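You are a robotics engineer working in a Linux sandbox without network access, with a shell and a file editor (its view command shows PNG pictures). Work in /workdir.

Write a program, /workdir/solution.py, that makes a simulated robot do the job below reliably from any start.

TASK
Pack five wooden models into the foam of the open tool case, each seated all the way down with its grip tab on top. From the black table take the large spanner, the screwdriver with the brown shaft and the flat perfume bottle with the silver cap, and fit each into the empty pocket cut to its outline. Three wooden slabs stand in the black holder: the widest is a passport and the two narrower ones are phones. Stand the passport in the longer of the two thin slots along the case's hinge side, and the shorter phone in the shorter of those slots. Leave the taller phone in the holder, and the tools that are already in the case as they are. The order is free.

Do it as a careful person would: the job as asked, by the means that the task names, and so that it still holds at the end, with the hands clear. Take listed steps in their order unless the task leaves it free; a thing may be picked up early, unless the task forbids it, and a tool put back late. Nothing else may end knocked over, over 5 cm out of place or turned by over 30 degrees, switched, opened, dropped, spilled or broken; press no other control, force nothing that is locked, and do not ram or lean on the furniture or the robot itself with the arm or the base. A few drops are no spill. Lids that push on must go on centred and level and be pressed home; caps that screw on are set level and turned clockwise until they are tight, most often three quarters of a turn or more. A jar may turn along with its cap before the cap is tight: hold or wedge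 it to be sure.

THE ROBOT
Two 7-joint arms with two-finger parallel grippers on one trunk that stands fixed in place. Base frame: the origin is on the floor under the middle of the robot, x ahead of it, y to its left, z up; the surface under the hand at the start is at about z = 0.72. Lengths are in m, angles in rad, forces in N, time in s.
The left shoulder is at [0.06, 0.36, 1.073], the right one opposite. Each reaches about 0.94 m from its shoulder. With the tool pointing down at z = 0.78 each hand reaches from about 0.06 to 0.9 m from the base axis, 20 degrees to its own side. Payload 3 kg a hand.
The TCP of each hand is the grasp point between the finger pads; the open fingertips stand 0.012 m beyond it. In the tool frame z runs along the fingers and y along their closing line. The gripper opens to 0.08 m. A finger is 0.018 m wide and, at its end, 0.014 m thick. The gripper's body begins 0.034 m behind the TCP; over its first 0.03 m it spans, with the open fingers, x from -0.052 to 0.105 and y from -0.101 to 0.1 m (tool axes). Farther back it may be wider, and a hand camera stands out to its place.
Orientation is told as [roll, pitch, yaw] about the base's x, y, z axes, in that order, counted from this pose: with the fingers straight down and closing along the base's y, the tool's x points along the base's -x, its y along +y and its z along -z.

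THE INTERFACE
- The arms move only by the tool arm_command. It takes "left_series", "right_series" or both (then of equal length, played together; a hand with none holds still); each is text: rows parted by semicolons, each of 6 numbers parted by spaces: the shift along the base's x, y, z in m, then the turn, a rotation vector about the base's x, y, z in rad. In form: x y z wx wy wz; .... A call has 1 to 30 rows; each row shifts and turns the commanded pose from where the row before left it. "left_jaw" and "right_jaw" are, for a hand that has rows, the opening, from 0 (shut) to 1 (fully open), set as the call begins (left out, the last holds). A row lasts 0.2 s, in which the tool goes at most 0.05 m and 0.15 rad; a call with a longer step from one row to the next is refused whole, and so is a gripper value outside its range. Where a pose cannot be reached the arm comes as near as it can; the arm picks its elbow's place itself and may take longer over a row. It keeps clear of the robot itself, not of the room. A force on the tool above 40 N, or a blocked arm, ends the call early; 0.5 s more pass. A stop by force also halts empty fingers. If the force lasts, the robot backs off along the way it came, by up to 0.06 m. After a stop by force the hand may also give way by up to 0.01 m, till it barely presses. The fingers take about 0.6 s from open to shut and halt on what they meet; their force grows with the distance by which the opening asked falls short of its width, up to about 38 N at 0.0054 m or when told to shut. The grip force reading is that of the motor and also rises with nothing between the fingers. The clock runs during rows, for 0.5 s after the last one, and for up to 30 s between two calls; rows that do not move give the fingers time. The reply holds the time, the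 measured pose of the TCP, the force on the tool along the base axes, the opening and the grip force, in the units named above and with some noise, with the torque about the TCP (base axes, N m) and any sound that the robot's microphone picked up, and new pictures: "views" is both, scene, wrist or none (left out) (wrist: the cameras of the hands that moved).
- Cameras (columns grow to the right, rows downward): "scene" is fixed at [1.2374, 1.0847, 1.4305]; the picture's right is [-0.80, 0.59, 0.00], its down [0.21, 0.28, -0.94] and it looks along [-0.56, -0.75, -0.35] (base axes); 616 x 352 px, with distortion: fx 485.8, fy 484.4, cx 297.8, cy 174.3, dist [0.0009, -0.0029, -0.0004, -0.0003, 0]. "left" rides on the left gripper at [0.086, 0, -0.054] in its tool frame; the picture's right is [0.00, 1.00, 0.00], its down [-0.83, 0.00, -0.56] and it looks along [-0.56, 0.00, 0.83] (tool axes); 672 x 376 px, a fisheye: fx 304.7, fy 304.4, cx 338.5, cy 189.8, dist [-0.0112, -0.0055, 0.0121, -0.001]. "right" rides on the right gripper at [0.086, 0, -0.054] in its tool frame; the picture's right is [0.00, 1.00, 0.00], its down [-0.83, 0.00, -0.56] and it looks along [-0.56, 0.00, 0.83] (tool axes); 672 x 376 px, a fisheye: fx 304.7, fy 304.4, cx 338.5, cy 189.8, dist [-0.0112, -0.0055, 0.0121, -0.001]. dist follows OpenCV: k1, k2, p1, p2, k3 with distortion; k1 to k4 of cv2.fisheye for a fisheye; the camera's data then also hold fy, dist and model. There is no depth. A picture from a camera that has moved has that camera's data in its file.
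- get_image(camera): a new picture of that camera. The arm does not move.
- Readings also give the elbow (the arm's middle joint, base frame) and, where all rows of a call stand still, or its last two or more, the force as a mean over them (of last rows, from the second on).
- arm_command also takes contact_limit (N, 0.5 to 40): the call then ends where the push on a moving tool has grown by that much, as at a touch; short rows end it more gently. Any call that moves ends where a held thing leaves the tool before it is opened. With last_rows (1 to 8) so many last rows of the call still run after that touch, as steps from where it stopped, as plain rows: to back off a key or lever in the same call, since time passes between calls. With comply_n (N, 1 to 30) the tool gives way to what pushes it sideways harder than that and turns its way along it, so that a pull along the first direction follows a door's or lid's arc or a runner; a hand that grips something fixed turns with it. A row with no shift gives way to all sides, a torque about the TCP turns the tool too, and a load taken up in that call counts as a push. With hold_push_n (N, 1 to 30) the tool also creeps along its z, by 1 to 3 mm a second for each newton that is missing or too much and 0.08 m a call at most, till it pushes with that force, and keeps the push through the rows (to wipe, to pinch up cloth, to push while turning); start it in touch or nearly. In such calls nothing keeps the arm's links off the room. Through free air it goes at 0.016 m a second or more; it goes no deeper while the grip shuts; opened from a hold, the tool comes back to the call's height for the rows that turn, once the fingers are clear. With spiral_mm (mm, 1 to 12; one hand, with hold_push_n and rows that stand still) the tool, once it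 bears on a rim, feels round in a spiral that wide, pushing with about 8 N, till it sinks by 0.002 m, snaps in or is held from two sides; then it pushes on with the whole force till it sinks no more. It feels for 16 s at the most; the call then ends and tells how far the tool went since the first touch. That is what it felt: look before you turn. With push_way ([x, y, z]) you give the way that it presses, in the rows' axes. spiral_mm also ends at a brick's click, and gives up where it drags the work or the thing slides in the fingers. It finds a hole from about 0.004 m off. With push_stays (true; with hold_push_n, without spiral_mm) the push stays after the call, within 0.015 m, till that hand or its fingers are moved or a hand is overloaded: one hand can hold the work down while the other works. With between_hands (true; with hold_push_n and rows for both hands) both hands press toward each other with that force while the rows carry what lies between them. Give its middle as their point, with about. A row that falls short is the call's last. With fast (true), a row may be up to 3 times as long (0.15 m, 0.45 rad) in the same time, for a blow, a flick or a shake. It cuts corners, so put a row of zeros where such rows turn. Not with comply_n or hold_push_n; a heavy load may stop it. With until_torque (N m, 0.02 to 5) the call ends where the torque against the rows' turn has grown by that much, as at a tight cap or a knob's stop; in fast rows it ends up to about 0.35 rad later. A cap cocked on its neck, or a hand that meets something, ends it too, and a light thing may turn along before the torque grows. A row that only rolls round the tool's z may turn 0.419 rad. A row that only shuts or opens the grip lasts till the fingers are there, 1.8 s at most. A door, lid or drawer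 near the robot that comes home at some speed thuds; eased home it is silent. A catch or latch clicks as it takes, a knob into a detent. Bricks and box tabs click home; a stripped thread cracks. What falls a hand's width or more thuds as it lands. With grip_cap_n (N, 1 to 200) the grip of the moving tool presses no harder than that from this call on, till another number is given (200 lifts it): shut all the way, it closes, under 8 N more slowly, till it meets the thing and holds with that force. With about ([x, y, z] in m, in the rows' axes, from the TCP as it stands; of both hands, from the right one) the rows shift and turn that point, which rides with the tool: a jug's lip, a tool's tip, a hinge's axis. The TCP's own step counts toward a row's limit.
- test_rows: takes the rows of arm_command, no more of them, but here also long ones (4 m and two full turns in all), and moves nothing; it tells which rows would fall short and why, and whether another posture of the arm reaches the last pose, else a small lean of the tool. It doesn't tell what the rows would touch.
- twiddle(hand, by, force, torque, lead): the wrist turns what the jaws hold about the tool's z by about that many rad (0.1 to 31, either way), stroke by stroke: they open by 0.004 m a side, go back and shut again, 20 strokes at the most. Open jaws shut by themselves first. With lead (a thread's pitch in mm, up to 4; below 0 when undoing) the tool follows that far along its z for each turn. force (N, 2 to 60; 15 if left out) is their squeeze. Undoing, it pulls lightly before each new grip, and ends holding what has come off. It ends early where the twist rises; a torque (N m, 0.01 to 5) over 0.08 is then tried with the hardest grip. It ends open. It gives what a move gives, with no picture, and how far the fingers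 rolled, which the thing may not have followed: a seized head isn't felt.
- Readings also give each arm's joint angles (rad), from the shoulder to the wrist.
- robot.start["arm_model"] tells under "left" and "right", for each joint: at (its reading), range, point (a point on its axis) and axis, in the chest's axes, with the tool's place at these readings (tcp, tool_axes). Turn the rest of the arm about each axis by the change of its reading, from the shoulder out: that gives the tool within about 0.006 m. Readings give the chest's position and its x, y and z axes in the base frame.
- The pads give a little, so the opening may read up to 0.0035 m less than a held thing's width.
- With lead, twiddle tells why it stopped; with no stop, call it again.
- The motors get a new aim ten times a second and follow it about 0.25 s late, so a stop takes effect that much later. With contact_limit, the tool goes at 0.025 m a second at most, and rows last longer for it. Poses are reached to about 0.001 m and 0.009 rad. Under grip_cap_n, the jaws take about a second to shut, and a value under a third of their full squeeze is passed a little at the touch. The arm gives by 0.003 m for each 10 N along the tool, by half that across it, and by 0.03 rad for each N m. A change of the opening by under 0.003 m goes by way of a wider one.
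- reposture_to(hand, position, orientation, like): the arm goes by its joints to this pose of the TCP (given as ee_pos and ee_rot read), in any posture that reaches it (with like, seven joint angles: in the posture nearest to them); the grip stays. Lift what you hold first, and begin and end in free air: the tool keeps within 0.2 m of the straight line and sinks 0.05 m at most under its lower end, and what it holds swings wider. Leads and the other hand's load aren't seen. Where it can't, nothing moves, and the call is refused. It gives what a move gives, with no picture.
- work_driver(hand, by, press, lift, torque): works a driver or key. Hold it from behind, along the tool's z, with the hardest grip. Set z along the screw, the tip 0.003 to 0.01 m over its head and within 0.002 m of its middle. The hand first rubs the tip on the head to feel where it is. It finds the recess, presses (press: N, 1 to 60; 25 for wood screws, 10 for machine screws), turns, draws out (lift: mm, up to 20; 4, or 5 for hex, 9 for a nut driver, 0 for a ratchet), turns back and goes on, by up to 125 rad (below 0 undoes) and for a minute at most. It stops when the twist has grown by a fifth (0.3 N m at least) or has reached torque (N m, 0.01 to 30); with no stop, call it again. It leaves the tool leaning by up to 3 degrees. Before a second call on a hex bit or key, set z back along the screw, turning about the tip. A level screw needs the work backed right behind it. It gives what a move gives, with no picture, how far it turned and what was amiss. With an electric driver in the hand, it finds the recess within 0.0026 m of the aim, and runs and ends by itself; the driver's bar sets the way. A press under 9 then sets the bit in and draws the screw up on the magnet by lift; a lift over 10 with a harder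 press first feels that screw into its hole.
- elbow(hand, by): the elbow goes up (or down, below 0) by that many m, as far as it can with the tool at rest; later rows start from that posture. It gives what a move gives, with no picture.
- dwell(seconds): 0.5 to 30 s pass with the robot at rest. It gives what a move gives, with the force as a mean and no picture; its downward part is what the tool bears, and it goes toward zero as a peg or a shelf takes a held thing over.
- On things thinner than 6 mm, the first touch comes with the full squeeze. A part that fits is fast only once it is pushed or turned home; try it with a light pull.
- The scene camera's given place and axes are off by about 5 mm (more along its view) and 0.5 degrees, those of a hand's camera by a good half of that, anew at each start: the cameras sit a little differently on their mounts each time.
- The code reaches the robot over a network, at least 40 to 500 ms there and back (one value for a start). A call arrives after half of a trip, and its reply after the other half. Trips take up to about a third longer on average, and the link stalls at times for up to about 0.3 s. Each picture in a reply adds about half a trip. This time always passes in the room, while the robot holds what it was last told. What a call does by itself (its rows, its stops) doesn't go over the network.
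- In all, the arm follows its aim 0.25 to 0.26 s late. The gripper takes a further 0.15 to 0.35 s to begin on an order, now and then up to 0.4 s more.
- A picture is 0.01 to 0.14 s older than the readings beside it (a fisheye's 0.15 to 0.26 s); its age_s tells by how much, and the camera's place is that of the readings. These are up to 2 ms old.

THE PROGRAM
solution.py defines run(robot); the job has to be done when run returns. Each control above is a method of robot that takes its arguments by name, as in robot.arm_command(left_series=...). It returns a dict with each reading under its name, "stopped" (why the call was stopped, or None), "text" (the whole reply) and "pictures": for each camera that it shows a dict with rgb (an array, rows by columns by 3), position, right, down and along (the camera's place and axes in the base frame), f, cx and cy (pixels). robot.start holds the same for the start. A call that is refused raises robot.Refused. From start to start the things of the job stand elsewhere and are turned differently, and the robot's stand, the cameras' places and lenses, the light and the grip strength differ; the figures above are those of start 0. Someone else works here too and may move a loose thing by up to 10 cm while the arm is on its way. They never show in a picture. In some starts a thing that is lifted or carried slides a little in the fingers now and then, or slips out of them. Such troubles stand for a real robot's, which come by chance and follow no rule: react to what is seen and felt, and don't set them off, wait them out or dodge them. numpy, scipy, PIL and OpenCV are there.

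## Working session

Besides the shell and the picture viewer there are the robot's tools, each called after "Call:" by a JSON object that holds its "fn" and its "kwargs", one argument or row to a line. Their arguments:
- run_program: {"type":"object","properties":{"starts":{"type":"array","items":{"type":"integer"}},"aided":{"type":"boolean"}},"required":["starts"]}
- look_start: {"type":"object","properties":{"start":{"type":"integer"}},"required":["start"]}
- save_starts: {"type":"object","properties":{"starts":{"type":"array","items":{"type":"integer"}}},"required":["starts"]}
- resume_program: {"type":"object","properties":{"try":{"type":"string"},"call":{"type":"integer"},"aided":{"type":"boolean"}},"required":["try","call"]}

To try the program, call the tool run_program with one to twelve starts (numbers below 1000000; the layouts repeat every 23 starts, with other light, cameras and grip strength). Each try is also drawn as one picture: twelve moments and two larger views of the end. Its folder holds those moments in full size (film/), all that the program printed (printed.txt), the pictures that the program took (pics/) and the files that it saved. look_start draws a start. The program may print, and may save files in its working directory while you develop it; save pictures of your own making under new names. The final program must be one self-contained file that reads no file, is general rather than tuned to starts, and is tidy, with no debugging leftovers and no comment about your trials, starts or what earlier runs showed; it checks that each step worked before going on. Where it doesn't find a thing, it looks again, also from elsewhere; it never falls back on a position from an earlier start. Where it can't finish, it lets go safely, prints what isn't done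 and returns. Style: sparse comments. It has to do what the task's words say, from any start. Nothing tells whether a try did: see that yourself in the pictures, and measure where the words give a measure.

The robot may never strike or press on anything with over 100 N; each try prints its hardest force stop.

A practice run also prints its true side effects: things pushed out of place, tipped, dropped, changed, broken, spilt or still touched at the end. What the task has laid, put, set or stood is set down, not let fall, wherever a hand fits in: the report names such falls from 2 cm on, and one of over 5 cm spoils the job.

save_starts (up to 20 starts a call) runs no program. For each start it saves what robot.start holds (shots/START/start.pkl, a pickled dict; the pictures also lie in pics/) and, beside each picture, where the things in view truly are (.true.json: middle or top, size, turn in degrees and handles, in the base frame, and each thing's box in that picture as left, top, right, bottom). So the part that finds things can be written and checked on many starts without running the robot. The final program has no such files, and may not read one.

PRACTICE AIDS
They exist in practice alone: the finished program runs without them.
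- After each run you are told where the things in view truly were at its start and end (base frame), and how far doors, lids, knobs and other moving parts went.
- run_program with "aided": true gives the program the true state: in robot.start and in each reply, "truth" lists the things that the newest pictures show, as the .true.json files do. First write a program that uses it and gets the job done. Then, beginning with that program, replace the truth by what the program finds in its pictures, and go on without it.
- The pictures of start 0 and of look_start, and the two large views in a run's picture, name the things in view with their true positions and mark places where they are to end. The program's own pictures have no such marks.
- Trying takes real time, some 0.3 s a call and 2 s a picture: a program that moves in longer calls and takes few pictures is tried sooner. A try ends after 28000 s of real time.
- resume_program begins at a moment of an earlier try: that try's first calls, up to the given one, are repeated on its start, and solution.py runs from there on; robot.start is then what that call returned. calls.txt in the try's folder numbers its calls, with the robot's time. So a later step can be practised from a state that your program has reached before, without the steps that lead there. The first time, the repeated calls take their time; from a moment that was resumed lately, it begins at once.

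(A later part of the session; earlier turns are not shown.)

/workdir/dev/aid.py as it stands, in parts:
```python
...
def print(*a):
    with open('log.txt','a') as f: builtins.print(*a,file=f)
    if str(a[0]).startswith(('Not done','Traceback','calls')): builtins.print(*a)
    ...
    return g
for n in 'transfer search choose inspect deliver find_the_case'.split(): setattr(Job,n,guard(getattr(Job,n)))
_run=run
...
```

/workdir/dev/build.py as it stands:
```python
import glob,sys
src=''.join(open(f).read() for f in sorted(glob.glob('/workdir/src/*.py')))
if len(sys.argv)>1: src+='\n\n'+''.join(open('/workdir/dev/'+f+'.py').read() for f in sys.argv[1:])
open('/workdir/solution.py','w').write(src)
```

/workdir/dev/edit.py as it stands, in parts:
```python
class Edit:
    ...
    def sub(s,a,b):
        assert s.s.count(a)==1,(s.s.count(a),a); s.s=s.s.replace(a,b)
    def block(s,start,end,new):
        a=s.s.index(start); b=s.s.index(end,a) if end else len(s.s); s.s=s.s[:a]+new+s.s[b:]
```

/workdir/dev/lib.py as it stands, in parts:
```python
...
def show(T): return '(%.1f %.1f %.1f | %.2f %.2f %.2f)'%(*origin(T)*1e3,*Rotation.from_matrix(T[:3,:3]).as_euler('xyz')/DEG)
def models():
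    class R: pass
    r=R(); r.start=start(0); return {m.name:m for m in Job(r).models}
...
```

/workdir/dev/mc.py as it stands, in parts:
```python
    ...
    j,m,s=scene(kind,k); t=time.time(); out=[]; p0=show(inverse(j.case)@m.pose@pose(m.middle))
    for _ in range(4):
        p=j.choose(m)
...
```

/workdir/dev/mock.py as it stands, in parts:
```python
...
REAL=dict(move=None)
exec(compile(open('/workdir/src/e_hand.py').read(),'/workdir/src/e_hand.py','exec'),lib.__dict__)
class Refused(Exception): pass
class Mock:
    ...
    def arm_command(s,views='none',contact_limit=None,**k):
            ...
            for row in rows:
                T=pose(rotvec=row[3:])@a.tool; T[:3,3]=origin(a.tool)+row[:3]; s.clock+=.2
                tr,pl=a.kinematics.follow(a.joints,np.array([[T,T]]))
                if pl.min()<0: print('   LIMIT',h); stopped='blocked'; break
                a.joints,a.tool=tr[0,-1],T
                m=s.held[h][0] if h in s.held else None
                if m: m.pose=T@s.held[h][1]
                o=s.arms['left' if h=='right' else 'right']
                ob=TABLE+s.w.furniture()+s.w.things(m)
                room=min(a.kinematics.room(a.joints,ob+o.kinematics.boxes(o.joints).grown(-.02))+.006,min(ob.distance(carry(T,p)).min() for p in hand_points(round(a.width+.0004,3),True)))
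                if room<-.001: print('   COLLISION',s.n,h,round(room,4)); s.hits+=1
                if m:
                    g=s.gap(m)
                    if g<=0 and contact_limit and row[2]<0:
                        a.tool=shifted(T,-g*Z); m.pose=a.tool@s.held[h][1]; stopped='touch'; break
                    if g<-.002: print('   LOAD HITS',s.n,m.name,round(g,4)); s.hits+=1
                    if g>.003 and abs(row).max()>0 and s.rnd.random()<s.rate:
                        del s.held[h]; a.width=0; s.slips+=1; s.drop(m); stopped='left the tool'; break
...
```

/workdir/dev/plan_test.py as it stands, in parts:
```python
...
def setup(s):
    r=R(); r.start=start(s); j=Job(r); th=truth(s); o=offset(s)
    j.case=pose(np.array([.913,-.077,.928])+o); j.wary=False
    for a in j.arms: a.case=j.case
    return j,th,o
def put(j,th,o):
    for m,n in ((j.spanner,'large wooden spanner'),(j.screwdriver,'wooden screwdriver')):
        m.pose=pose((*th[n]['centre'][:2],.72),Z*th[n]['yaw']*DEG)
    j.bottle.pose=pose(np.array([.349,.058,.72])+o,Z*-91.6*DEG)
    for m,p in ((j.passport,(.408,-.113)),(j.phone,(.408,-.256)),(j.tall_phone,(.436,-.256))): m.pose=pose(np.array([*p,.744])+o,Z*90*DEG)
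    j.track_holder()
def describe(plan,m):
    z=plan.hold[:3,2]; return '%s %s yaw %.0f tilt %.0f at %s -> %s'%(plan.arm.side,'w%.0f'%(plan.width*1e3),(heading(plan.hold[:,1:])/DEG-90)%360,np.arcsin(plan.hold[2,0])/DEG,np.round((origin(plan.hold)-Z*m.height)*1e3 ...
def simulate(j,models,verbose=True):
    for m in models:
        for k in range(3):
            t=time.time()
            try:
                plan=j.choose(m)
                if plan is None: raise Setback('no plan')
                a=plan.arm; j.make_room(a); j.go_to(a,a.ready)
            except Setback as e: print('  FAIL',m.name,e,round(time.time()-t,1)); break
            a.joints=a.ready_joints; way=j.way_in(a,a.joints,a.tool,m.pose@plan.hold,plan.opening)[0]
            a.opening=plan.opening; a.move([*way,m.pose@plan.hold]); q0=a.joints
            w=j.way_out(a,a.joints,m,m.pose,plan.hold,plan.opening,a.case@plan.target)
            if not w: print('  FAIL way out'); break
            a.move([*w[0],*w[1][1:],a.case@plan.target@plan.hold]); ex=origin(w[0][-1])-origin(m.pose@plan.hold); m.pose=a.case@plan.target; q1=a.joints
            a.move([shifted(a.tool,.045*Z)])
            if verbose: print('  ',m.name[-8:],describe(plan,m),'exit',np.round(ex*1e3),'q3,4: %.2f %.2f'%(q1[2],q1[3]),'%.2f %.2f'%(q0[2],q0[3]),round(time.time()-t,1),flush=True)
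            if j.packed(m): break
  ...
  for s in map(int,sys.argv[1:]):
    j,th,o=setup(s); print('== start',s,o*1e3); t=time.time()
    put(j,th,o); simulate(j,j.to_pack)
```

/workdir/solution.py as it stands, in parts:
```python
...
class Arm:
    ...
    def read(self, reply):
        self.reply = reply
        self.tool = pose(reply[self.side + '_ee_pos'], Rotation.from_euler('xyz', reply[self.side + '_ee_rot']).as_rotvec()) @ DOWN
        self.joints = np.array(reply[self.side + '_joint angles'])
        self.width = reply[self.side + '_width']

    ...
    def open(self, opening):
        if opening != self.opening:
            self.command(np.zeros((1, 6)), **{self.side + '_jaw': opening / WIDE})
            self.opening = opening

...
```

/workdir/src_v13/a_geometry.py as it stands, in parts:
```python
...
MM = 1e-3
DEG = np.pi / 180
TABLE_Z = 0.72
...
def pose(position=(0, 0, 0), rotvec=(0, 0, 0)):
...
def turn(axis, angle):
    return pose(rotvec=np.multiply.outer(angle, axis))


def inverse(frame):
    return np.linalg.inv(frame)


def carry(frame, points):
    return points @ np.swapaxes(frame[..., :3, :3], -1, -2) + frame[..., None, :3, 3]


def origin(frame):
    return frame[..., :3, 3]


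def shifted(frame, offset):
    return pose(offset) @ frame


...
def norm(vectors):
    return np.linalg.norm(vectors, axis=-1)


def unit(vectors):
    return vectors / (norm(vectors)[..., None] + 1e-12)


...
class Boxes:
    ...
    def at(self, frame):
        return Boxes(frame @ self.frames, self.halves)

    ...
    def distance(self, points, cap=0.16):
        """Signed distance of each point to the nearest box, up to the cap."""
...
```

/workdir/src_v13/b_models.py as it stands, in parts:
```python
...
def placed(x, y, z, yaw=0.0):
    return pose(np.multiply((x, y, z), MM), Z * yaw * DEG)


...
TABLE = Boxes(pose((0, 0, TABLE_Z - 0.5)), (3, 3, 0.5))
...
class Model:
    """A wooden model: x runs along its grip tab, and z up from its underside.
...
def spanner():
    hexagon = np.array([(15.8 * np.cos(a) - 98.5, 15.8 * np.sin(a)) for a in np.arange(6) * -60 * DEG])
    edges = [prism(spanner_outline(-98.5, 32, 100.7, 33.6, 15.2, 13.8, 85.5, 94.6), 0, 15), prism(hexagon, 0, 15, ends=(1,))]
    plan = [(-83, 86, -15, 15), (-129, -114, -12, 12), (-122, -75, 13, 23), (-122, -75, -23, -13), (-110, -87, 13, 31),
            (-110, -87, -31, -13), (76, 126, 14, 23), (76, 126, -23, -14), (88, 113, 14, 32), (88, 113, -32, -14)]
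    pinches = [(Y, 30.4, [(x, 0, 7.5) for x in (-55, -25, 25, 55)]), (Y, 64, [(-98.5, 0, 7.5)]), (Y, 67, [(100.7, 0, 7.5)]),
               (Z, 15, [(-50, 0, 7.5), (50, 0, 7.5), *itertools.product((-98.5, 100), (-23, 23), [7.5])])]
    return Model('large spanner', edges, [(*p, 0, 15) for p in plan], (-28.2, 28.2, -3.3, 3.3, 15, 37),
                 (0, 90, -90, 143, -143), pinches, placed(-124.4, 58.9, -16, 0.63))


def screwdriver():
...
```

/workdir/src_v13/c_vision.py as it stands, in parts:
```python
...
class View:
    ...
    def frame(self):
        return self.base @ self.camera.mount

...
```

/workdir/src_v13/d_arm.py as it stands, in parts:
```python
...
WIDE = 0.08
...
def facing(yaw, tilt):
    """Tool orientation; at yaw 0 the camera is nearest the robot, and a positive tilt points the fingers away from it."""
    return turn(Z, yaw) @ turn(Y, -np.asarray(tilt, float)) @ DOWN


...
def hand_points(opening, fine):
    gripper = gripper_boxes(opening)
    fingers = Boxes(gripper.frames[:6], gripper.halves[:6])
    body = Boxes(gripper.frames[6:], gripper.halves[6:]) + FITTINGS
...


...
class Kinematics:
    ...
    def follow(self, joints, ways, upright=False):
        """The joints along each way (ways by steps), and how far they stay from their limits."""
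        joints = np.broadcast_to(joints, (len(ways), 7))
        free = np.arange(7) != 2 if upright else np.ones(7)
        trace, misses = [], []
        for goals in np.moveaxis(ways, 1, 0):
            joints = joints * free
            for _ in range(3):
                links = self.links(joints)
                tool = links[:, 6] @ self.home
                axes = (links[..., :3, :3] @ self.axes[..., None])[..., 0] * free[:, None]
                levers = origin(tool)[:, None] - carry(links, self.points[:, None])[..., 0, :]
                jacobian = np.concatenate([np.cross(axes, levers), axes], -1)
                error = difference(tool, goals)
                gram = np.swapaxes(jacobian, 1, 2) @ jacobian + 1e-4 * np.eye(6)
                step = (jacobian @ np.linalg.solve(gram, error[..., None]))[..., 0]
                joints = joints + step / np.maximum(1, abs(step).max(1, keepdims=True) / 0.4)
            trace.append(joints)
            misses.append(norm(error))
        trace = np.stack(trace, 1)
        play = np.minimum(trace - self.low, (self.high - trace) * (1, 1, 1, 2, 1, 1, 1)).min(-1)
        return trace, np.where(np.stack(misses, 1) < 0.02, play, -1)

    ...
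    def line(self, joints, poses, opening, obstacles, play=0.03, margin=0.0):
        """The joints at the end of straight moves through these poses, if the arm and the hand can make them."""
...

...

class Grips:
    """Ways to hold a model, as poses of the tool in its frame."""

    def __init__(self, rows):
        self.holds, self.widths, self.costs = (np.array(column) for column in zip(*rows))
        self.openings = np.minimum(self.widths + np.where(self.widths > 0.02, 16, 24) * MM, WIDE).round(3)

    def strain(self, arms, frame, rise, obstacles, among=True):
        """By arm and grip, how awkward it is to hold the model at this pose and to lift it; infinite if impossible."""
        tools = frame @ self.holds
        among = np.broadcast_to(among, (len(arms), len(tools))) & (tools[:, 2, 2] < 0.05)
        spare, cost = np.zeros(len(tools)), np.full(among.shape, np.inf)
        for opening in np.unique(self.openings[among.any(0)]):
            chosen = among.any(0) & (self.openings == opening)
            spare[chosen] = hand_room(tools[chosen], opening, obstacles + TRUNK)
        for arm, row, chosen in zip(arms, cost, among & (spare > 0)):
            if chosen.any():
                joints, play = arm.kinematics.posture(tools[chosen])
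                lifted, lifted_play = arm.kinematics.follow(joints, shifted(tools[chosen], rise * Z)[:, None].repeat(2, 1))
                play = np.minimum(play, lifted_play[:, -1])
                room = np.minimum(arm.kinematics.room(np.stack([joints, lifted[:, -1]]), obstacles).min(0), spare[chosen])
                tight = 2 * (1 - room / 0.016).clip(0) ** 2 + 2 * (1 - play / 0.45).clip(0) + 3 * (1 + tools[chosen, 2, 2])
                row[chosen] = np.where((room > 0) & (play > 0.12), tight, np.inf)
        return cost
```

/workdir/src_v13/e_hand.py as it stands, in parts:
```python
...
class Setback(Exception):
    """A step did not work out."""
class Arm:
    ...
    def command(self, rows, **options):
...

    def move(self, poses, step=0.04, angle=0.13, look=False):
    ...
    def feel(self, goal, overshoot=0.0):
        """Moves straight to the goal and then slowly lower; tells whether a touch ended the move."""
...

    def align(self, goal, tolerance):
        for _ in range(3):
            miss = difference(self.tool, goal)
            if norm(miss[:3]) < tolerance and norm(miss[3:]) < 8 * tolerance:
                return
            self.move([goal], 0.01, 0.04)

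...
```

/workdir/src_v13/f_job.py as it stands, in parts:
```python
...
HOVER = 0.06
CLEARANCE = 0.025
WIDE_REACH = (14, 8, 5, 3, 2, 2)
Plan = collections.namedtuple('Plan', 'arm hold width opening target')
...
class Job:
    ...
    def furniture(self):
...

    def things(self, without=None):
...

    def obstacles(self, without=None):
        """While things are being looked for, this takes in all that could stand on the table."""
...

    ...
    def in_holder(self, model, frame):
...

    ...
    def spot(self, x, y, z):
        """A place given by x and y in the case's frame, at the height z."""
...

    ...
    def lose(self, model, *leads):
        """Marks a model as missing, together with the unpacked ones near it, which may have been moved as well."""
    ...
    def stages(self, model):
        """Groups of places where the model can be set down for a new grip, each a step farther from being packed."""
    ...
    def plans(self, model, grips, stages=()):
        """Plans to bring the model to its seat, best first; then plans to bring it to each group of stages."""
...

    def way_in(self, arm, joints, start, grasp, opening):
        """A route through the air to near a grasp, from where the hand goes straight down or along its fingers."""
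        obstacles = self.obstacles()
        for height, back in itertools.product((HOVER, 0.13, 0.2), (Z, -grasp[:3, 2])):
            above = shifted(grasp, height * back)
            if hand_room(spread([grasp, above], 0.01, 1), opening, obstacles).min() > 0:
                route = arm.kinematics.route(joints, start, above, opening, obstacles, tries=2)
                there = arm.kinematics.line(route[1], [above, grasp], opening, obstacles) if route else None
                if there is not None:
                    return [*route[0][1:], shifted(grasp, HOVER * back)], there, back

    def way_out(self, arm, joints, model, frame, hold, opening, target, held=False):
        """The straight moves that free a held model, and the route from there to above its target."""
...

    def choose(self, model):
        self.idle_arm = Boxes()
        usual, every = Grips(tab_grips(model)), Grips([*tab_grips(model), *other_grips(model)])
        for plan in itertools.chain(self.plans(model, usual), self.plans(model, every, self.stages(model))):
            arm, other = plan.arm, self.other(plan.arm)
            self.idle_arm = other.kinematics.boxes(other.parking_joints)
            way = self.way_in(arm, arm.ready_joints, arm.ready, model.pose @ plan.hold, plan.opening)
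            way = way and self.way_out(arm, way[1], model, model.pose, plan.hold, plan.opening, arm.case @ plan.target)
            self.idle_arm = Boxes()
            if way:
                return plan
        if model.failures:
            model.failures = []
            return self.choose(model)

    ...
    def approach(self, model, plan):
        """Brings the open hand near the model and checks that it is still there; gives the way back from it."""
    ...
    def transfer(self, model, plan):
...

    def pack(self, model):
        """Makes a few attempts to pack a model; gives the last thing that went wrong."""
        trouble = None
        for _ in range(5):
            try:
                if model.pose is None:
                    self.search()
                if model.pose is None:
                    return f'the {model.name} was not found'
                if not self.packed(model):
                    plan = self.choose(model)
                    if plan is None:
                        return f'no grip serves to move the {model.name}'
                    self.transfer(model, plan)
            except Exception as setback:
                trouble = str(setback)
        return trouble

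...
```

```bash
cd /workdir && export OMP_NUM_THREADS=1 && cat dev/lib.py | head -40; python - <<'E'
import sys; sys.path.insert(0,'dev')
from plan_test import *
for s in range(23):
    j,th,o=setup(s); put(j,th,o)
    print(s,np.round(o*1e3),'SP',show(inverse(j.case)@j.spanner.pose),'SD',show(inverse(j.case)@j.screwdriver.pose))
E
```

```text
import glob,pickle,json,time,sys
for f in sorted(glob.glob('/workdir/src/*.py')): exec(compile(open(f).read(),f,'exec'))
np.set_printoptions(suppress=True,linewidth=170,precision=2)
sys.path.insert(0,'/workdir/dev')
from vis0 import stack,save,truth,offset
def toolpose(r,h):
    T=pose(r[h+'_ee_pos']); T[:3,:3]=Rotation.from_euler('xyz',r[h+'_ee_rot']).as_matrix()@np.diag([-1.,1,-1]); return T
def loadviews(run):
    cams={h:Camera() for h in('left','right')}; out=[]
    for r in pickle.load(open(run+'/log.pkl','rb')):
        for h in r['pictures']:
            if h!='scene':
                v=View(r['pictures'][h],toolpose(r,h),r[h+'_width'],cams[h]); v.h=h; out.append(v)
    return cams,out
def draw(v,shape,T,k=2,screens=Boxes(),reach=2,im=None):
    if im is None: im=cv2.resize(v.picture['rgb'],None,fx=k,fy=k,interpolation=cv2.INTER_CUBIC)
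    i,f,s,p,g=measure_edges(v,shape,T,screens,reach)
    for u,a,b in zip((v.project(p)+.5)*k-.5,f,s):
        cv2.circle(im,tuple(np.round(u*8).astype(int)),6,(0,255,0) if abs(a)<1 and b>1.5 else (255,0,0),-1,cv2.LINE_AA,3)
    return im
def start(s): return pickle.load(open(f'/workdir/shots/{s}/start.pkl','rb'))
def show(T): return '(%.1f %.1f %.1f | %.2f %.2f %.2f)'%(*origin(T)*1e3,*Rotation.from_matrix(T[:3,:3]).as_euler('xyz')/DEG)
def models():
    class R: pass
    r=R(); r.start=start(0); return {m.name:m for m in Job(r).models}
def loadrun(run):
    import re
    run=glob.glob(f'/workdir/runs/{run}*')[0]
    L=pickle.load(open(run+'/log.pkl','rb')); F=pickle.load(open(run+'/fits.pkl','rb'))
    cams={h:Camera() for h in('left','right')}; cases={}
    for l in open(run+('/log.txt' if glob.glob(run+'/log.txt') else '/printed.txt')):
        m=re.match(r'CAL (\w+) \((.*)\|(.*)\) \[(.*)\] \[(.*)\] (.*)',l)
        if m:
            v=[np.array(x.split(),float) for x in m.groups()[1:]]; c=cams[m[1]]; c.mount=c.mount@pose(v[2]*MM,v[3]*MM); c.blue_gain=v[4][0]; c.green_gain=v[4][1] if len(v[4])>1 else 1.06; cases[m[1]]=pose(v[0]*MM,v[1]*DEG)
    V={}
    for k,r in enumerate(L):
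        for h in r['pictures']:
            if h!='scene': v=V[k,h]=View(r['pictures'][h],toolpose(r,h),r[h+'_width'],cams[h]); v.h=h; v.call=r.get('call',0); v.reply=r
    return cams,cases,V,[(n,[V[i] for i in ids],g,p) for n,ids,g,p in F]
def crop(v,shape,T,k=2,w=500,h=376,**o):
0 [0. 0. 0.] SP (-472.0 423.0 -208.0 | 0.00 0.00 -92.00) SD (-595.0 330.0 -208.0 | 0.00 0.00 -70.00)
1 [ -50. -100.    0.] SP (-436.0 185.0 -208.0 | 0.00 0.00 -90.00) SD (-510.0 573.0 -208.0 | 0.00 0.00 -37.00)
2 [0. 0. 0.] SP (-560.0 265.0 -208.0 | 0.00 0.00 2.00) SD (-548.0 527.0 -208.0 | 0.00 0.00 -127.00)
3 [-50.   0.   0.] SP (-431.0 278.0 -208.0 | 0.00 0.00 -77.00) SD (-567.0 306.0 -208.0 | 0.00 0.00 -84.00)
4 [ -50. -100.    0.] SP (-394.0 89.0 -208.0 | 0.00 0.00 -93.00) SD (-560.0 455.0 -208.0 | 0.00 0.00 165.00)
5 [  0. -50.   0.] SP (-479.0 261.0 -208.0 | 0.00 0.00 13.00) SD (-560.0 467.0 -208.0 | 0.00 0.00 154.00)
6 [  0. -50.   0.] SP (-610.0 372.0 -208.0 | 0.00 0.00 -81.00) SD (-415.0 612.0 -208.0 | 0.00 0.00 179.00)
7 [   0. -100.    0.] SP (-467.0 373.0 -208.0 | 0.00 0.00 120.00) SD (-409.0 621.0 -208.0 | 0.00 0.00 25.00)
8 [ -50. -100.    0.] SP (-421.0 294.0 -208.0 | 0.00 0.00 -70.00) SD (-548.0 491.0 -208.0 | 0.00 0.00 -166.00)
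9 [  0. -50.   0.] SP (-382.0 202.0 -208.0 | 0.00 0.00 -59.00) SD (-490.0 463.0 -208.0 | 0.00 0.00 10.00)
10 [   0. -100.    0.] SP (-417.0 202.0 -208.0 | 0.00 0.00 112.00) SD (-542.0 469.0 -208.0 | 0.00 0.00 -13.00)
11 [  50. -100.    0.] SP (-545.0 396.0 -208.0 | 0.00 0.00 -99.00) SD (-385.0 410.0 -208.0 | 0.00 0.00 62.00)
12 [ -50. -100.    0.] SP (-385.0 256.0 -208.0 | 0.00 0.00 -130.00) SD (-550.0 468.0 -208.0 | 0.00 0.00 31.00)
13 [ -50. -100.    0.] SP (-389.0 161.0 -208.0 | 0.00 0.00 130.00) SD (-467.0 611.0 -208.0 | 0.00 0.00 -93.00)
14 [  50. -100.    0.] SP (-394.0 335.0 -208.0 | 0.00 0.00 -174.00) SD (-525.0 516.0 -208.0 | 0.00 0.00 -3.00)
15 [50.  0.  0.] SP (-580.0 336.0 -208.0 | 0.00 0.00 79.00) SD (-407.0 370.0 -208.0 | 0.00 0.00 45.00)
16 [ -50. -100.    0.] SP (-465.0 191.0 -208.0 | 0.00 0.00 91.00) SD (-410.0 519.0 -208.0 | 0.00 0.00 16.00)
17 [ -50. -100.    0.] SP (-590.0 327.0 -208.0 | 0.00 0.00 82.00) SD (-413.0 518.0 -208.0 | 0.00 0.00 56.00)
18 [  0. -50.   0.] SP (-406.0 177.0 -208.0 | 0.00 0.00 110.00) SD (-463.0 390.0 -208.0 | 0.00 0.00 -170.00)
19 [-50.   0.   0.] SP (-503.0 282.0 -208.0 | 0.00 0.00 177.00) SD (-385.0 387.0 -208.0 | 0.00 0.00 14.00)
20 [-50.   0.   0.] SP (-399.0 282.0 -208.0 | 0.00 0.00 -125.00) SD (-390.0 561.0 -208.0 | 0.00 0.00 46.00)
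21 [-50. -50.   0.] SP (-372.0 285.0 -208.0 | 0.00 0.00 10.00) SD (-394.0 500.0 -208.0 | 0.00 0.00 60.00)
22 [  0. -50.   0.] SP (-423.0 208.0 -208.0 | 0.00 0.00 82.00) SD (-507.0 485.0 -208.0 | 0.00 0.00 56.00)
```

```bash
cd /workdir && export OMP_NUM_THREADS=1 && python - <<'E'
import sys; sys.path.insert(0,'dev')
from edit import Edit
with Edit('src/b_models.py') as e:
    e.block("    pinches = [(Y, 30.4,","    return Model('large spanner'","    pinches = [(Y, 30.4, [(x, 0, 7.5) for x in (-55, -25, 25, 55)]), (Z, 15, [(-50, 0, 7.5), (50, 0, 7.5)])]\n")
with Edit('src/d_arm.py') as e:
    e.sub('''class Grips:
    """Ways to hold a model, as poses of the tool in its frame."""

    def __init__(self, rows):
        self.holds, self.widths, self.costs = (np.array(column) for column in zip(*rows))
        self.openings = np.minimum(self.widths + np.where(self.widths > 0.02, 16, 24) * MM, WIDE).round(3)
''','''def presses(model):
    """The shut fingertips just over a broad upper face of the model as it lies; these count as grips of no width."""
    points, bulk = carry(model.pose, model.points), model.bulk.at(model.pose)
    under = bulk.distance(points[:, None] + np.array([X, -X, Y, -Y]) * 3.5 * MM - 3 * MM * Z).max(1) < 0
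    tops = np.random.default_rng(0).permutation(points[under & (bulk.distance(points + 4 * MM * Z) > 3 * MM)])
    for top, yaw, tilt in itertools.product(tops[:16], np.arange(0, 360, 30) * DEG, np.arange(-30, 31, 15) * DEG):
        tool = shifted(facing(yaw, tilt), top + 6 * MM * Z) @ placed(9 * np.sign(tilt), 0, -12)
        yield inverse(model.pose) @ tool, 0, abs(tilt) + norm(top - points.mean(0)) / 0.06


class Grips:
    """Ways to hold a model, as poses of the tool in its frame."""

    def __init__(self, rows):
        self.holds, self.widths, self.costs = (np.array(column) for column in zip(*rows))
        spare = np.select([self.widths > 0.02, self.widths > 0], [16 * MM, 24 * MM])
        self.openings = np.minimum(self.widths + spare, WIDE).round(3)
''')
with Edit('src/e_hand.py') as e:
    e.sub('''    def align(self''','''    def wipe(self, stroke):
        """Moves level while pressing lightly on what is under the fingertips."""
        count = min(int(norm(stroke) / (5 * MM)) + 1, 27)
        rows = np.r_[np.zeros((3, 6)), np.tile([*stroke[:2] / count, 0, 0, 0, 0], (count, 1))]
        self.command(rows, hold_push_n=9, push_way=[0, 0, -1])

    def align(self''')
with Edit('src/f_job.py') as e:
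    e.sub('''    def way_in(self''','''    def drags(self, model):
        """Plans to slide a model that lies cramped toward the open table, under the shut fingertips."""
        points, ways = carry(model.pose, model.points), list(presses(model))
        if not ways or points[:, 2].min() > TABLE_Z + 0.01 or self.in_holder(model, model.pose):
            return
        grips, others, beside = Grips(ways), self.obstacles(model), self.furniture() + self.things(model)
        pick = grips.strain(self.arms, model.pose, HOVER, self.obstacles()) + grips.costs
        levers = origin(model.pose @ grips.holds) - points.mean(0)
        wanted = (self.spot(*OPEN_TABLE, 0) - points.mean(0)) * (1, 1, 0)
        strokes = [length * turn(Z, k * np.pi / 6)[:3, 0] for length in (0.05, 0.09, 0.13) for k in range(12)]
        for stroke in sorted(strokes, key=lambda stroke: norm(wanted - stroke))[:20]:
            gaps = beside.distance(points + np.linspace(0, 1, 12)[:, None, None] * stroke).min(1)
            if norm(wanted - stroke) < norm(wanted) - 0.015 and gaps.min() > min(8 * MM, gaps[0] - MM):
                place = shifted(model.pose, stroke)
                totals = pick + grips.strain(self.arms, place, HOVER, others, pick < np.inf) - levers @ unit(stroke) / 0.06
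                arm, grip = np.unravel_index(totals.argmin(), totals.shape)
                if totals[arm, grip] < np.inf:
                    yield Plan(self.arms[arm], grips.holds[grip], 0, 0, inverse(self.case) @ place)

    def way_in(self''')
    e.sub('''    def choose(self, model):''','''    def way_along(self, arm, joints, model, frame, hold, opening, target):
        """The stroke that drags a model to its target, and the rise from there."""
        start = frame @ hold
        end = shifted(start, (origin(target) - origin(frame)) * (1, 1, 0))
        moves = [start, end, shifted(end, HOVER * Z)]
        return moves[1:] if arm.kinematics.line(joints, moves, opening, self.obstacles(model)) is not None else None

    def choose(self, model):''')
    e.sub("self.plans(model, every, self.stages(model))):","self.plans(model, every, self.stages(model)), self.drags(model)):")
    e.sub("            way = way and self.way_out(arm, way[1], model, model.pose, plan.hold, plan.opening, arm.case @ plan.target)\n",
          "            onward = self.way_out if plan.width else self.way_along\n            way = way and onward(arm, way[1], model, model.pose, plan.hold, plan.opening, arm.case @ plan.target)\n")
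    e.sub('''    def pack(self, model):''','''    def drag(self, model, plan):
        arm, back = plan.arm, self.approach(model, plan)
        start = model.pose @ plan.hold
        above = shifted(start, HOVER * back)
        joints = arm.kinematics.line(arm.joints, [arm.tool, above, start], 0, self.obstacles(), margin=-MM)
        way = joints is not None and self.way_along(arm, joints, model, model.pose, plan.hold, 0, arm.case @ plan.target)
        if not way:
            raise Setback(f'the way to the {model.name} is not free')
        arm.move([above, shifted(start, 0.03 * back)], 0.015)
        if arm.feel(start, overshoot=14 * MM) and origin(arm.tool)[2] < origin(start)[2]:
            arm.wipe(origin(way[0]) - origin(start))
            model.pose = arm.tool @ inverse(plan.hold)
        self.lose(model)
        arm.move([shifted(arm.tool, HOVER * Z)], 0.015)

    def pack(self, model):''')
    e.sub("                    self.transfer(model, plan)\n","                    (self.transfer if plan.width else self.drag)(model, plan)\n")
    e.sub("WIDE_REACH =","OPEN_TABLE = (-0.51, 0.3)\nWIDE_REACH =")
with Edit('dev/mock.py') as e:
    e.sub("                ob=TABLE+s.w.furniture()+s.w.things(m)\n","""                if not m and a.width==0 and ('hold_push_n' in k or contact_limit):
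                    tips=carry(T,hand_points(0,True)[0]); d=[x.bulk.at(x.pose).distance(tips).min() for x in s.w.models]; x=s.w.models[np.argmin(d)]
                    if 'hold_push_n' in k:
                        if min(d)<.002: x.pose=shifted(x.pose,.93*row[:3])
                        continue
                    if min(d)<0: stopped='touch'; break
                ob=TABLE+s.w.furniture()+s.w.things(m)
""")
    e.sub("'transfer search","'drag transfer search")
with Edit('dev/aid.py') as e:
    e.sub("'transfer search","'drag transfer search")
with Edit('dev/plan_test.py') as e:
    e.sub("            w=j.way_out(","            if not plan.width:\n                print('   DRAG',describe(plan,m),np.round((origin(a.case@plan.target)-origin(m.pose))*1e3),round(time.time()-t,1)); m.pose=a.case@plan.target; a.move([m.pose@plan.hold,shifted(m.pose@plan.hold,.06*Z)]); continue\n            w=j.way_out(")
with Edit('dev/mc.py') as e:
    e.sub("range(4)","range(7)")
E
python - <<'E'
import sys; sys.path.insert(0,'dev')
from plan_test import *
print(facing(0,.3)@placed(9,0,12), facing(0,.3)@placed(-9,0,12))
for s in (9,12,13,4,20,21,18,10):
    j,th,o=setup(s); print('== start',s); put(j,th,o)
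    for m in j.to_pack[:4]: m.pose=j.case@m.seat
    simulate(j,[j.spanner])
E
```

```text
[[-0.96  0.    0.3  -0.01]
 [ 0.    1.    0.    0.  ]
 [-0.3   0.   -0.96 -0.01]
 [ 0.    0.    0.    1.  ]] [[-0.96  0.    0.3   0.01]
 [ 0.    1.    0.    0.  ]
 [-0.3   0.   -0.96 -0.01]
 [ 0.    0.    0.    1.  ]]
== start 9
    spanner left w30 yaw 0 tilt -10 at [-57.   0. -21.] -> STAGE (-530.0 318.5 -208.0 | 0.00 0.00 -90.00) exit [-90.   0. 253.] q3,4: 0.08 2.64 0.15 2.39 9.6
    spanner right w7 yaw 180 tilt 5 at [-0.  0. -5.] -> seat exit [  0.   0. 253.] q3,4: 0.33 1.09 0.23 1.74 3.5
== start 12
   DRAG left w0 yaw 130 tilt -0 at [60. -5. -4.] -> STAGE (-497.6 321.0 -208.0 | 0.00 0.00 -130.00) [-113.   65.    0.] 10.5
    spanner right w7 yaw 0 tilt -0 at [-0.  0. -6.] -> seat exit [  0.   0. 253.] q3,4: -0.40 1.43 0.12 2.02 4.1
== start 13
    spanner right w30 yaw 0 tilt 30 at [ 61.   0. -19.] -> STAGE (-530.0 318.5 -208.0 | 0.00 0.00 -90.00) exit [-64.  64. 253.] q3,4: 0.54 1.99 0.09 2.03 10.4
    spanner right w7 yaw 180 tilt -0 at [ 0. -0. -6.] -> seat exit [  0.   0. 253.] q3,4: 0.19 1.43 0.20 2.09 3.1
== start 4
    spanner right w56 yaw 90 tilt -10 at [-0. -1. -5.] -> seat exit [  0.   0. 253.] q3,4: 0.40 1.51 0.07 2.38 5.7
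== start 20
    spanner right w56 yaw 270 tilt 40 at [-0. -5. -3.] -> seat exit [  0.   0. 253.] q3,4: -0.09 1.46 0.27 1.37 5.9
== start 21
    spanner left w7 yaw 180 tilt 25 at [-20.   0.   1.] -> seat exit [  0.   0. 253.] q3,4: -0.39 1.46 -0.40 2.34 6.4
== start 18
    spanner left w56 yaw 90 tilt 45 at [0. 8. 1.] -> seat exit [-14.  14. 253.] q3,4: -0.20 0.96 0.03 2.20 5.3
== start 10
    spanner right w56 yaw 270 tilt -5 at [ 0.  0. -5.] -> seat exit [-14.  14. 253.] q3,4: -0.13 1.04 0.10 2.10 3.5
```

```bash
cd /workdir && export OMP_NUM_THREADS=1 && python - <<'E'
import sys; sys.path.insert(0,'dev')
from edit import Edit
with Edit('src/b_models.py') as e:
    e.block("    pinches = [(Y, 30.4,","    return Model('large spanner'","    pinches = [(Y, 30.4, [(-22, 0, 7.5), (22, 0, 7.5)]), (Z, 15, [(-45, 0, 7.5), (45, 0, 7.5)])]\n")
with Edit('src/d_arm.py') as e:
    e.sub("placed(9 * np.sign(tilt), 0, -12)","placed(-9 * np.sign(tilt), 0, -12)")
E
python - <<'E' &
import sys; sys.path.insert(0,'dev')
from plan_test import *
for s in (9,12,13):
    j,th,o=setup(s); print('== start',s); put(j,th,o)
    for m in j.to_pack[:4]: m.pose=j.case@m.seat
    simulate(j,[j.spanner])
E
python dev/mock.py 12 | tail -12; wait
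```

```text
== start 9
   DRAG right w0 yaw 59 tilt -0 at [-98. -23.  -4.] -> STAGE (-494.6 267.0 -208.0 | 0.00 0.00 -59.00) [-113.   65.    0.] 10.1
    spanner right w7 yaw 180 tilt 5 at [-0.  0. -5.] -> seat exit [  0.   0. 253.] q3,4: 0.22 1.10 0.16 1.88 3.1
== start 12
   DRAG left w0 yaw 130 tilt -0 at [60. -5. -4.] -> STAGE (-497.6 321.0 -208.0 | 0.00 0.00 -130.00) [-113.   65.    0.] 10.9
    spanner right w7 yaw 0 tilt -0 at [-0.  0. -6.] -> seat exit [  0.   0. 253.] q3,4: -0.40 1.43 0.12 2.02 4.1
== start 13
   DRAG right w0 yaw 230 tilt -0 at [101.  23.  -4.] -> STAGE (-501.6 226.0 -208.0 | 0.00 0.00 130.00) [-113.   65.    0.] 12.0
    spanner right w7 yaw 0 tilt -0 at [-0.  0. -6.] -> seat exit [  0.   0. 253.] q3,4: -0.19 1.43 0.08 2.32 3.7
PLAN e bottle right w7 yaw 180 tilt 20 at [-11.   2.  -3.] -> seat t68 cpu2
PLAN passport right w7 yaw 0 tilt 20 at [ 2.  0. -3.] -> seat t105 cpu3
PLAN rt phone left w41 yaw 270 tilt -20 at [ 0.  2. -2.] -> STAGE (-505.0 -36.0 -184.0 | 0.00 0.00 90.00) t137 cpu8
PLAN rt phone right w7 yaw 0 tilt 20 at [ 2.  0. -2.] -> seat t175 cpu3
PLAN ewdriver right w7 yaw 0 tilt 25 at [-60.   0.  -3.] -> seat t216 cpu2
PLAN  spanner left w0 yaw 130 tilt -0 at [60. -5. -4.] -> STAGE (-497.6 321.0 -208.0 | 0.00 0.00 -130.00) t254 cpu10
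PLAN  spanner right w7 yaw 0 tilt -0 at [-0.  0. -6.] -> seat t297 cpu2
END [12] [1, 1, 1, 1, 1] calls 118 clock 347 slips 0 hits 0 cpu 58
```

```bash
cd /workdir && python dev/build.py aid && python -c "import ast;ast.parse(open('solution.py').read())"
```

```text
(no output)
```

Call:
{"fn": "run_program", "kwargs": {
  "starts": [58,55,59,81,78,82],
  "aided": true
}}

```text
start 58: the program ran to its end; ended at 542 s after 175 calls; force stops 0; side effects: none; picture: runs/016_start58/film.png
truly, at the start (base frame, m): large wooden spanner middle [0.478, 0.079, 0.738], turned -130.0 degrees; large spanner pocket top [0.738, -0.118, 0.912], turned 1.0 degrees; wooden screwdriver middle [0.313, 0.291, 0.746], turned 31.0 degrees; screwdriver pocket top [0.726, -0.045, 0.898], turned 180.0 degrees; wooden passport middle [0.358, -0.212, 0.817], turned -90.0 degrees; small wooden phone middle [0.358, -0.356, 0.818], turned -90.0 degrees; wooden perfume bottle middle [0.299, -0.041, 0.744], turned -73.0 degrees; perfume pocket top [0.657, -0.258, 0.904], turned -90.0 degrees; near stay link middle [0.542, -0.416, 1.077], turned to -0.0 degrees (shut 0.0, open 178.0); near stay arm middle [0.538, -0.294, 0.982], turned to -0.0 degrees (shut -4.0, open 175.0); near case latch middle [0.683, 0.076, 0.888], turned to 176.0 degrees (shut 0.0, open 176.0); large wooden phone middle [0.386, -0.356, 0.832], turned -90.0 degrees; wooden torch middle [0.993, -0.044, 0.921], turned 180.0 degrees
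truly, at the end (base frame, m): large wooden spanner middle [0.738, -0.119, 0.931], turned 0.0 degrees; large spanner pocket top [0.738, -0.118, 0.912], turned 1.0 degrees; wooden screwdriver middle [0.726, -0.045, 0.925], turned 180.0 degrees; screwdriver pocket top [0.726, -0.045, 0.898], turned -180.0 degrees; wooden passport middle [0.664, -0.328, 0.917], turned 0.0 degrees; small wooden phone middle [0.772, -0.328, 0.893], turned 0.0 degrees; wooden perfume bottle middle [0.656, -0.255, 0.928], turned 91.0 degrees; near stay link middle [0.542, -0.416, 1.077], turned to -0.0 degrees (shut 0.0, open 178.0); near stay arm middle [0.538, -0.294, 0.982], turned to -0.0 degrees (shut -4.0, open 175.0); large wooden phone middle [0.386, -0.356, 0.832], turned -90.0 degrees
truly, parts that move: near stay link turns from 0 (shut) to 178 (open) degrees: -0 at the start, -0 to -0 on the way, -0 at the end; near stay arm turns from -4 (shut) to 175 (open) degrees: -0 at the start, -0 to -0 on the way, -0 at the end; near case latch turns from 0 (shut) to 176 (open) degrees: 176 at the start, 176 to 176 on the way, 176 at the end; tool case lid turns from 0 (shut) to 94 (open) degrees: 93.9 at the start, 93.9 to 93.9 on the way, 93.9 at the end; far stay arm turns from -4 (shut) to 175 (open) degrees: -0 at the start, -0 to -0 on the way, -0 at the end; far case latch turns from 0 (shut) to 176 (open) degrees: 176 at the start, 176 to 176 on the way, 176 at the end
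calls 175 pictures 64 cpu 99 clock 542.1 wall 814 per call/s/pic [0.95 0.75 1.87]

start 55: the program ran to its end; ended at 531 s after 162 calls; force stops 0; side effects: none; picture: runs/016_start55/film.png
truly, at the start (base frame, m): large wooden spanner middle [0.531, 0.075, 0.738], turned -59.0 degrees; large spanner pocket top [0.788, -0.068, 0.912], turned 1.0 degrees; wooden screwdriver middle [0.423, 0.336, 0.746], turned 10.0 degrees; screwdriver pocket top [0.776, 0.005, 0.898], turned 180.0 degrees; wooden passport middle [0.408, -0.162, 0.817], turned -90.0 degrees; small wooden phone middle [0.408, -0.306, 0.818], turned -90.0 degrees; wooden perfume bottle middle [0.349, 0.009, 0.744], turned -73.0 degrees; perfume pocket top [0.707, -0.208, 0.904], turned -90.0 degrees; near stay link middle [0.592, -0.366, 1.077], turned to -0.0 degrees (shut 0.0, open 178.0); near stay arm middle [0.588, -0.244, 0.982], turned to -0.0 degrees (shut -4.0, open 175.0); near case latch middle [0.733, 0.126, 0.888], turned to 176.0 degrees (shut 0.0, open 176.0); large wooden phone middle [0.436, -0.306, 0.832], turned -90.0 degrees; tool case lid middle [0.913, -0.479, 1.197], turned to 93.9 degrees (shut 0.0, open 94.0); slotted holder middle [0.42, -0.23, 0.759], turned -90.0 degrees
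truly, at the end (base frame, m): large wooden spanner middle [0.79, -0.068, 0.931], turned 1.0 degrees; large spanner pocket top [0.788, -0.068, 0.912], turned 1.0 degrees; wooden screwdriver middle [0.776, 0.006, 0.925], turned 180.0 degrees; screwdriver pocket top [0.776, 0.005, 0.898], turned 180.0 degrees; wooden passport middle [0.715, -0.279, 0.917], turned 0.0 degrees; small wooden phone middle [0.82, -0.277, 0.893], turned 0.0 degrees; wooden perfume bottle middle [0.707, -0.204, 0.928], turned 91.0 degrees; perfume pocket top [0.707, -0.208, 0.904], turned -90.0 degrees; near stay link middle [0.592, -0.366, 1.077], turned to -0.0 degrees (shut 0.0, open 178.0)
truly, parts that move: near stay link turns from 0 (shut) to 178 (open) degrees: -0 at the start, -0 to -0 on the way, -0 at the end; near stay arm turns from -4 (shut) to 175 (open) degrees: -0 at the start, -0 to -0 on the way, -0 at the end; near case latch turns from 0 (shut) to 176 (open) degrees: 176 at the start, 176 to 176 on the way, 176 at the end; tool case lid turns from 0 (shut) to 94 (open) degrees: 93.9 at the start, 93.9 to 93.9 on the way, 93.9 at the end; far stay arm turns from -4 (shut) to 175 (open) degrees: -0 at the start, -0 to -0 on the way, -0 at the end
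calls 162 pictures 58 cpu 93 clock 530.8 wall 778 per call/s/pic [1.05 0.73 1.69]

start 59: the program ran to its end; ended at 442 s after 145 calls; force stops 0; side effects: none; picture: runs/016_start59/film.png
truly, at the start (base frame, m): large wooden spanner middle [0.474, -0.016, 0.738], turned 130.0 degrees; large spanner pocket top [0.738, -0.118, 0.912], turned 1.0 degrees; wooden screwdriver middle [0.396, 0.434, 0.746], turned -93.0 degrees; screwdriver pocket top [0.726, -0.045, 0.898], turned 180.0 degrees; wooden passport middle [0.358, -0.212, 0.817], turned -90.0 degrees; passport pocket top [0.664, -0.329, 0.843], turned 0.0 degrees; small wooden phone middle [0.358, -0.356, 0.818], turned -90.0 degrees; wooden perfume bottle middle [0.299, -0.041, 0.744], turned -73.0 degrees; perfume pocket top [0.657, -0.258, 0.904], turned -90.0 degrees; near stay link middle [0.542, -0.416, 1.077], turned to -0.0 degrees (shut 0.0, open 178.0); near stay arm middle [0.538, -0.294, 0.982], turned to -0.0 degrees (shut -4.0, open 175.0); tool case lid middle [0.863, -0.529, 1.197], turned to 93.9 degrees (shut 0.0, open 94.0); near case latch middle [0.683, 0.076, 0.888], turned to 176.0 degrees (shut 0.0, open 176.0); large wooden phone middle [0.386, -0.356, 0.832], turned -90.0 degrees
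truly, at the end (base frame, m): large wooden spanner middle [0.738, -0.119, 0.931], turned 0.0 degrees; large spanner pocket top [0.738, -0.118, 0.912], turned 1.0 degrees; wooden screwdriver middle [0.727, -0.046, 0.925], turned 180.0 degrees; screwdriver pocket top [0.726, -0.045, 0.898], turned 180.0 degrees; wooden passport middle [0.662, -0.328, 0.917], turned 0.0 degrees; small wooden phone middle [0.77, -0.328, 0.893], turned 0.0 degrees; wooden perfume bottle middle [0.657, -0.254, 0.928], turned 91.0 degrees; perfume pocket top [0.657, -0.258, 0.904], turned -90.0 degrees; near stay link middle [0.542, -0.416, 1.077], turned to -0.0 degrees (shut 0.0, open 178.0); near stay arm middle [0.538, -0.294, 0.982], turned to -0.0 degrees (shut -4.0, open 175.0); large wooden phone middle [0.386, -0.356, 0.832], turned -90.0 degrees
truly, parts that move: near stay link turns from 0 (shut) to 178 (open) degrees: -0 at the start, -0 to -0 on the way, -0 at the end; near stay arm turns from -4 (shut) to 175 (open) degrees: -0 at the start, -0 to -0 on the way, -0 at the end; tool case lid turns from 0 (shut) to 94 (open) degrees: 93.9 at the start, 93.9 to 93.9 on the way, 93.9 at the end; near case latch turns from 0 (shut) to 176 (open) degrees: 176 at the start, 176 to 176 on the way, 176 at the end; far stay arm turns from -4 (shut) to 175 (open) degrees: -0 at the start, -0 to -0 on the way, -0 at the end
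calls 145 pictures 53 cpu 84 clock 442.1 wall 709 per call/s/pic [0.95 0.8  1.76]

start 81: the program ran to its end; ended at 436 s after 141 calls; force stops 0; side effects: none; picture: runs/016_start81/film.png
truly, at the start (base frame, m): large wooden spanner middle [0.478, 0.079, 0.738], turned -130.0 degrees; large spanner pocket top [0.738, -0.118, 0.912], turned 1.0 degrees; wooden screwdriver middle [0.313, 0.291, 0.746], turned 31.0 degrees; screwdriver pocket top [0.726, -0.045, 0.898], turned 180.0 degrees; wooden passport middle [0.358, -0.212, 0.817], turned -90.0 degrees; small wooden phone middle [0.358, -0.356, 0.818], turned -90.0 degrees; wooden perfume bottle middle [0.299, -0.041, 0.744], turned -73.0 degrees; perfume pocket top [0.657, -0.258, 0.904], turned -90.0 degrees; near stay link middle [0.542, -0.416, 1.077], turned to -0.0 degrees (shut 0.0, open 178.0); near stay arm middle [0.538, -0.294, 0.982], turned to -0.0 degrees (shut -4.0, open 175.0); large wooden phone middle [0.386, -0.356, 0.832], turned -90.0 degrees; tool case lid middle [0.863, -0.529, 1.197], turned to 93.9 degrees (shut 0.0, open 94.0); near case latch middle [0.683, 0.076, 0.888], turned to 176.0 degrees (shut 0.0, open 176.0); perfume bottle cap middle [0.298, -0.078, 0.732], turned 71.0 degrees; slotted holder middle [0.37, -0.28, 0.759], turned -90.0 degrees
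truly, at the end (base frame, m): large wooden spanner middle [0.738, -0.117, 0.931], turned 1.0 degrees; large spanner pocket top [0.738, -0.118, 0.912], turned 1.0 degrees; wooden screwdriver middle [0.726, -0.045, 0.925], turned 180.0 degrees; screwdriver pocket top [0.726, -0.045, 0.898], turned 180.0 degrees; wooden passport middle [0.663, -0.329, 0.917], turned 0.0 degrees; small wooden phone middle [0.77, -0.33, 0.893], turned 0.0 degrees; wooden perfume bottle middle [0.656, -0.253, 0.928], turned 91.0 degrees; near stay link middle [0.542, -0.416, 1.077], turned to -0.0 degrees (shut 0.0, open 178.0); near stay arm middle [0.538, -0.294, 0.982], turned to -0.0 degrees (shut -4.0, open 175.0); large wooden phone middle [0.386, -0.356, 0.832], turned -90.0 degrees
truly, parts that move: near stay link turns from 0 (shut) to 178 (open) degrees: -0 at the start, -0 to -0 on the way, -0 at the end; near stay arm turns from -4 (shut) to 175 (open) degrees: -0 at the start, -0 to -0 on the way, -0 at the end; tool case lid turns from 0 (shut) to 94 (open) degrees: 93.9 at the start, 93.9 to 93.9 on the way, 93.9 at the end; near case latch turns from 0 (shut) to 176 (open) degrees: 176 at the start, 176 to 176 on the way, 176 at the end; far stay arm turns from -4 (shut) to 175 (open) degrees: -0 at the start, -0 to -0 on the way, -0 at the end; far case latch turns from 0 (shut) to 176 (open) degrees: 176 at the start, 176 to 176 on the way, 176 at the end
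calls 141 pictures 53 cpu 79 clock 435.9 wall 705 per call/s/pic [0.96 0.84 1.64]

start 78: the program ran to its end; ended at 553 s after 164 calls; force stops 0; side effects: none; picture: runs/016_start78/film.png
truly, at the start (base frame, m): large wooden spanner middle [0.531, 0.075, 0.738], turned -59.0 degrees; large spanner pocket top [0.788, -0.068, 0.912], turned 1.0 degrees; wooden screwdriver middle [0.423, 0.336, 0.746], turned 10.0 degrees; screwdriver pocket top [0.776, 0.005, 0.898], turned 180.0 degrees; wooden passport middle [0.408, -0.162, 0.817], turned -90.0 degrees; small wooden phone middle [0.408, -0.306, 0.818], turned -90.0 degrees; wooden perfume bottle middle [0.349, 0.009, 0.744], turned -73.0 degrees; perfume pocket top [0.707, -0.208, 0.904], turned -90.0 degrees; near stay link middle [0.592, -0.366, 1.077], turned to -0.0 degrees (shut 0.0, open 178.0); near stay arm middle [0.588, -0.244, 0.982], turned to -0.0 degrees (shut -4.0, open 175.0); near case latch middle [0.733, 0.126, 0.888], turned to 176.0 degrees (shut 0.0, open 176.0); large wooden phone middle [0.436, -0.306, 0.832], turned -90.0 degrees; slotted holder middle [0.42, -0.23, 0.759], turned -90.0 degrees
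truly, at the end (base frame, m): large wooden spanner middle [0.789, -0.07, 0.931], turned 1.0 degrees; large spanner pocket top [0.788, -0.068, 0.912], turned 1.0 degrees; wooden screwdriver middle [0.775, 0.004, 0.925], turned 180.0 degrees; screwdriver pocket top [0.776, 0.005, 0.898], turned -180.0 degrees; wooden passport middle [0.714, -0.278, 0.917], turned 0.0 degrees; small wooden phone middle [0.82, -0.281, 0.893], turned -1.0 degrees; wooden perfume bottle middle [0.707, -0.203, 0.928], turned 92.0 degrees; perfume pocket top [0.707, -0.208, 0.904], turned -90.0 degrees; near stay link middle [0.592, -0.366, 1.077], turned to -0.0 degrees (shut 0.0, open 178.0)
truly, parts that move: near stay link turns from 0 (shut) to 178 (open) degrees: -0 at the start, -0 to -0 on the way, -0 at the end; near stay arm turns from -4 (shut) to 175 (open) degrees: -0 at the start, -0 to -0 on the way, -0 at the end; near case latch turns from 0 (shut) to 176 (open) degrees: 176 at the start, 176 to 176 on the way, 176 at the end; tool case lid turns from 0 (shut) to 94 (open) degrees: 93.9 at the start, 93.9 to 93.9 on the way, 93.9 at the end
calls 164 pictures 60 cpu 92 clock 552.6 wall 800 per call/s/pic [1.17 0.66 1.82]

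start 82: the program ran to its end; ended at 681 s after 235 calls; force stops 0; side effects: none; picture: runs/016_start82/film.png
truly, at the start (base frame, m): large wooden spanner middle [0.474, -0.016, 0.738], turned 130.0 degrees; large spanner pocket top [0.738, -0.118, 0.912], turned 1.0 degrees; wooden screwdriver middle [0.396, 0.434, 0.746], turned -93.0 degrees; screwdriver pocket top [0.726, -0.045, 0.898], turned 180.0 degrees; wooden passport middle [0.358, -0.212, 0.817], turned -90.0 degrees; small wooden phone middle [0.358, -0.356, 0.818], turned -90.0 degrees; wooden perfume bottle middle [0.299, -0.041, 0.744], turned -73.0 degrees; perfume pocket top [0.657, -0.258, 0.904], turned -90.0 degrees; near stay link middle [0.542, -0.416, 1.077], turned to -0.0 degrees (shut 0.0, open 178.0); near case latch middle [0.683, 0.076, 0.888], turned to 176.0 degrees (shut 0.0, open 176.0); near stay arm middle [0.538, -0.294, 0.982], turned to -0.0 degrees (shut -4.0, open 175.0); large wooden phone middle [0.386, -0.356, 0.832], turned -90.0 degrees; wooden torch middle [0.993, -0.044, 0.921], turned 180.0 degrees
truly, at the end (base frame, m): large wooden spanner middle [0.739, -0.118, 0.931], turned 0.0 degrees; large spanner pocket top [0.738, -0.118, 0.912], turned 1.0 degrees; wooden screwdriver middle [0.726, -0.045, 0.925], turned -180.0 degrees; screwdriver pocket top [0.726, -0.045, 0.898], turned 180.0 degrees; wooden passport middle [0.662, -0.329, 0.917], turned 0.0 degrees; small wooden phone middle [0.77, -0.328, 0.893], turned -1.0 degrees; wooden perfume bottle middle [0.657, -0.252, 0.928], turned 91.0 degrees; perfume pocket top [0.657, -0.258, 0.904], turned -90.0 degrees; near stay link middle [0.542, -0.416, 1.077], turned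 to -0.0 degrees (shut 0.0, open 178.0); near stay arm middle [0.538, -0.294, 0.982], turned to -0.0 degrees (shut -4.0, open 175.0); large wooden phone middle [0.385, -0.356, 0.832], turned -89.0 degrees
truly, parts that move: near stay link turns from 0 (shut) to 178 (open) degrees: -0 at the start, -0 to -0 on the way, -0 at the end; near case latch turns from 0 (shut) to 176 (open) degrees: 176 at the start, 176 to 176 on the way, 176 at the end; near stay arm turns from -4 (shut) to 175 (open) degrees: -0 at the start, -0 to -0 on the way, -0 at the end; tool case lid turns from 0 (shut) to 94 (open) degrees: 93.9 at the start, 93.9 to 93.9 on the way, 93.9 at the end; far case latch turns from 0 (shut) to 176 (open) degrees: 176 at the start, 176 to 176 on the way, 176 at the end
calls 235 pictures 88 cpu 126 clock 681.3 wall 1127 per call/s/pic [1.08 0.76 2.11]
```

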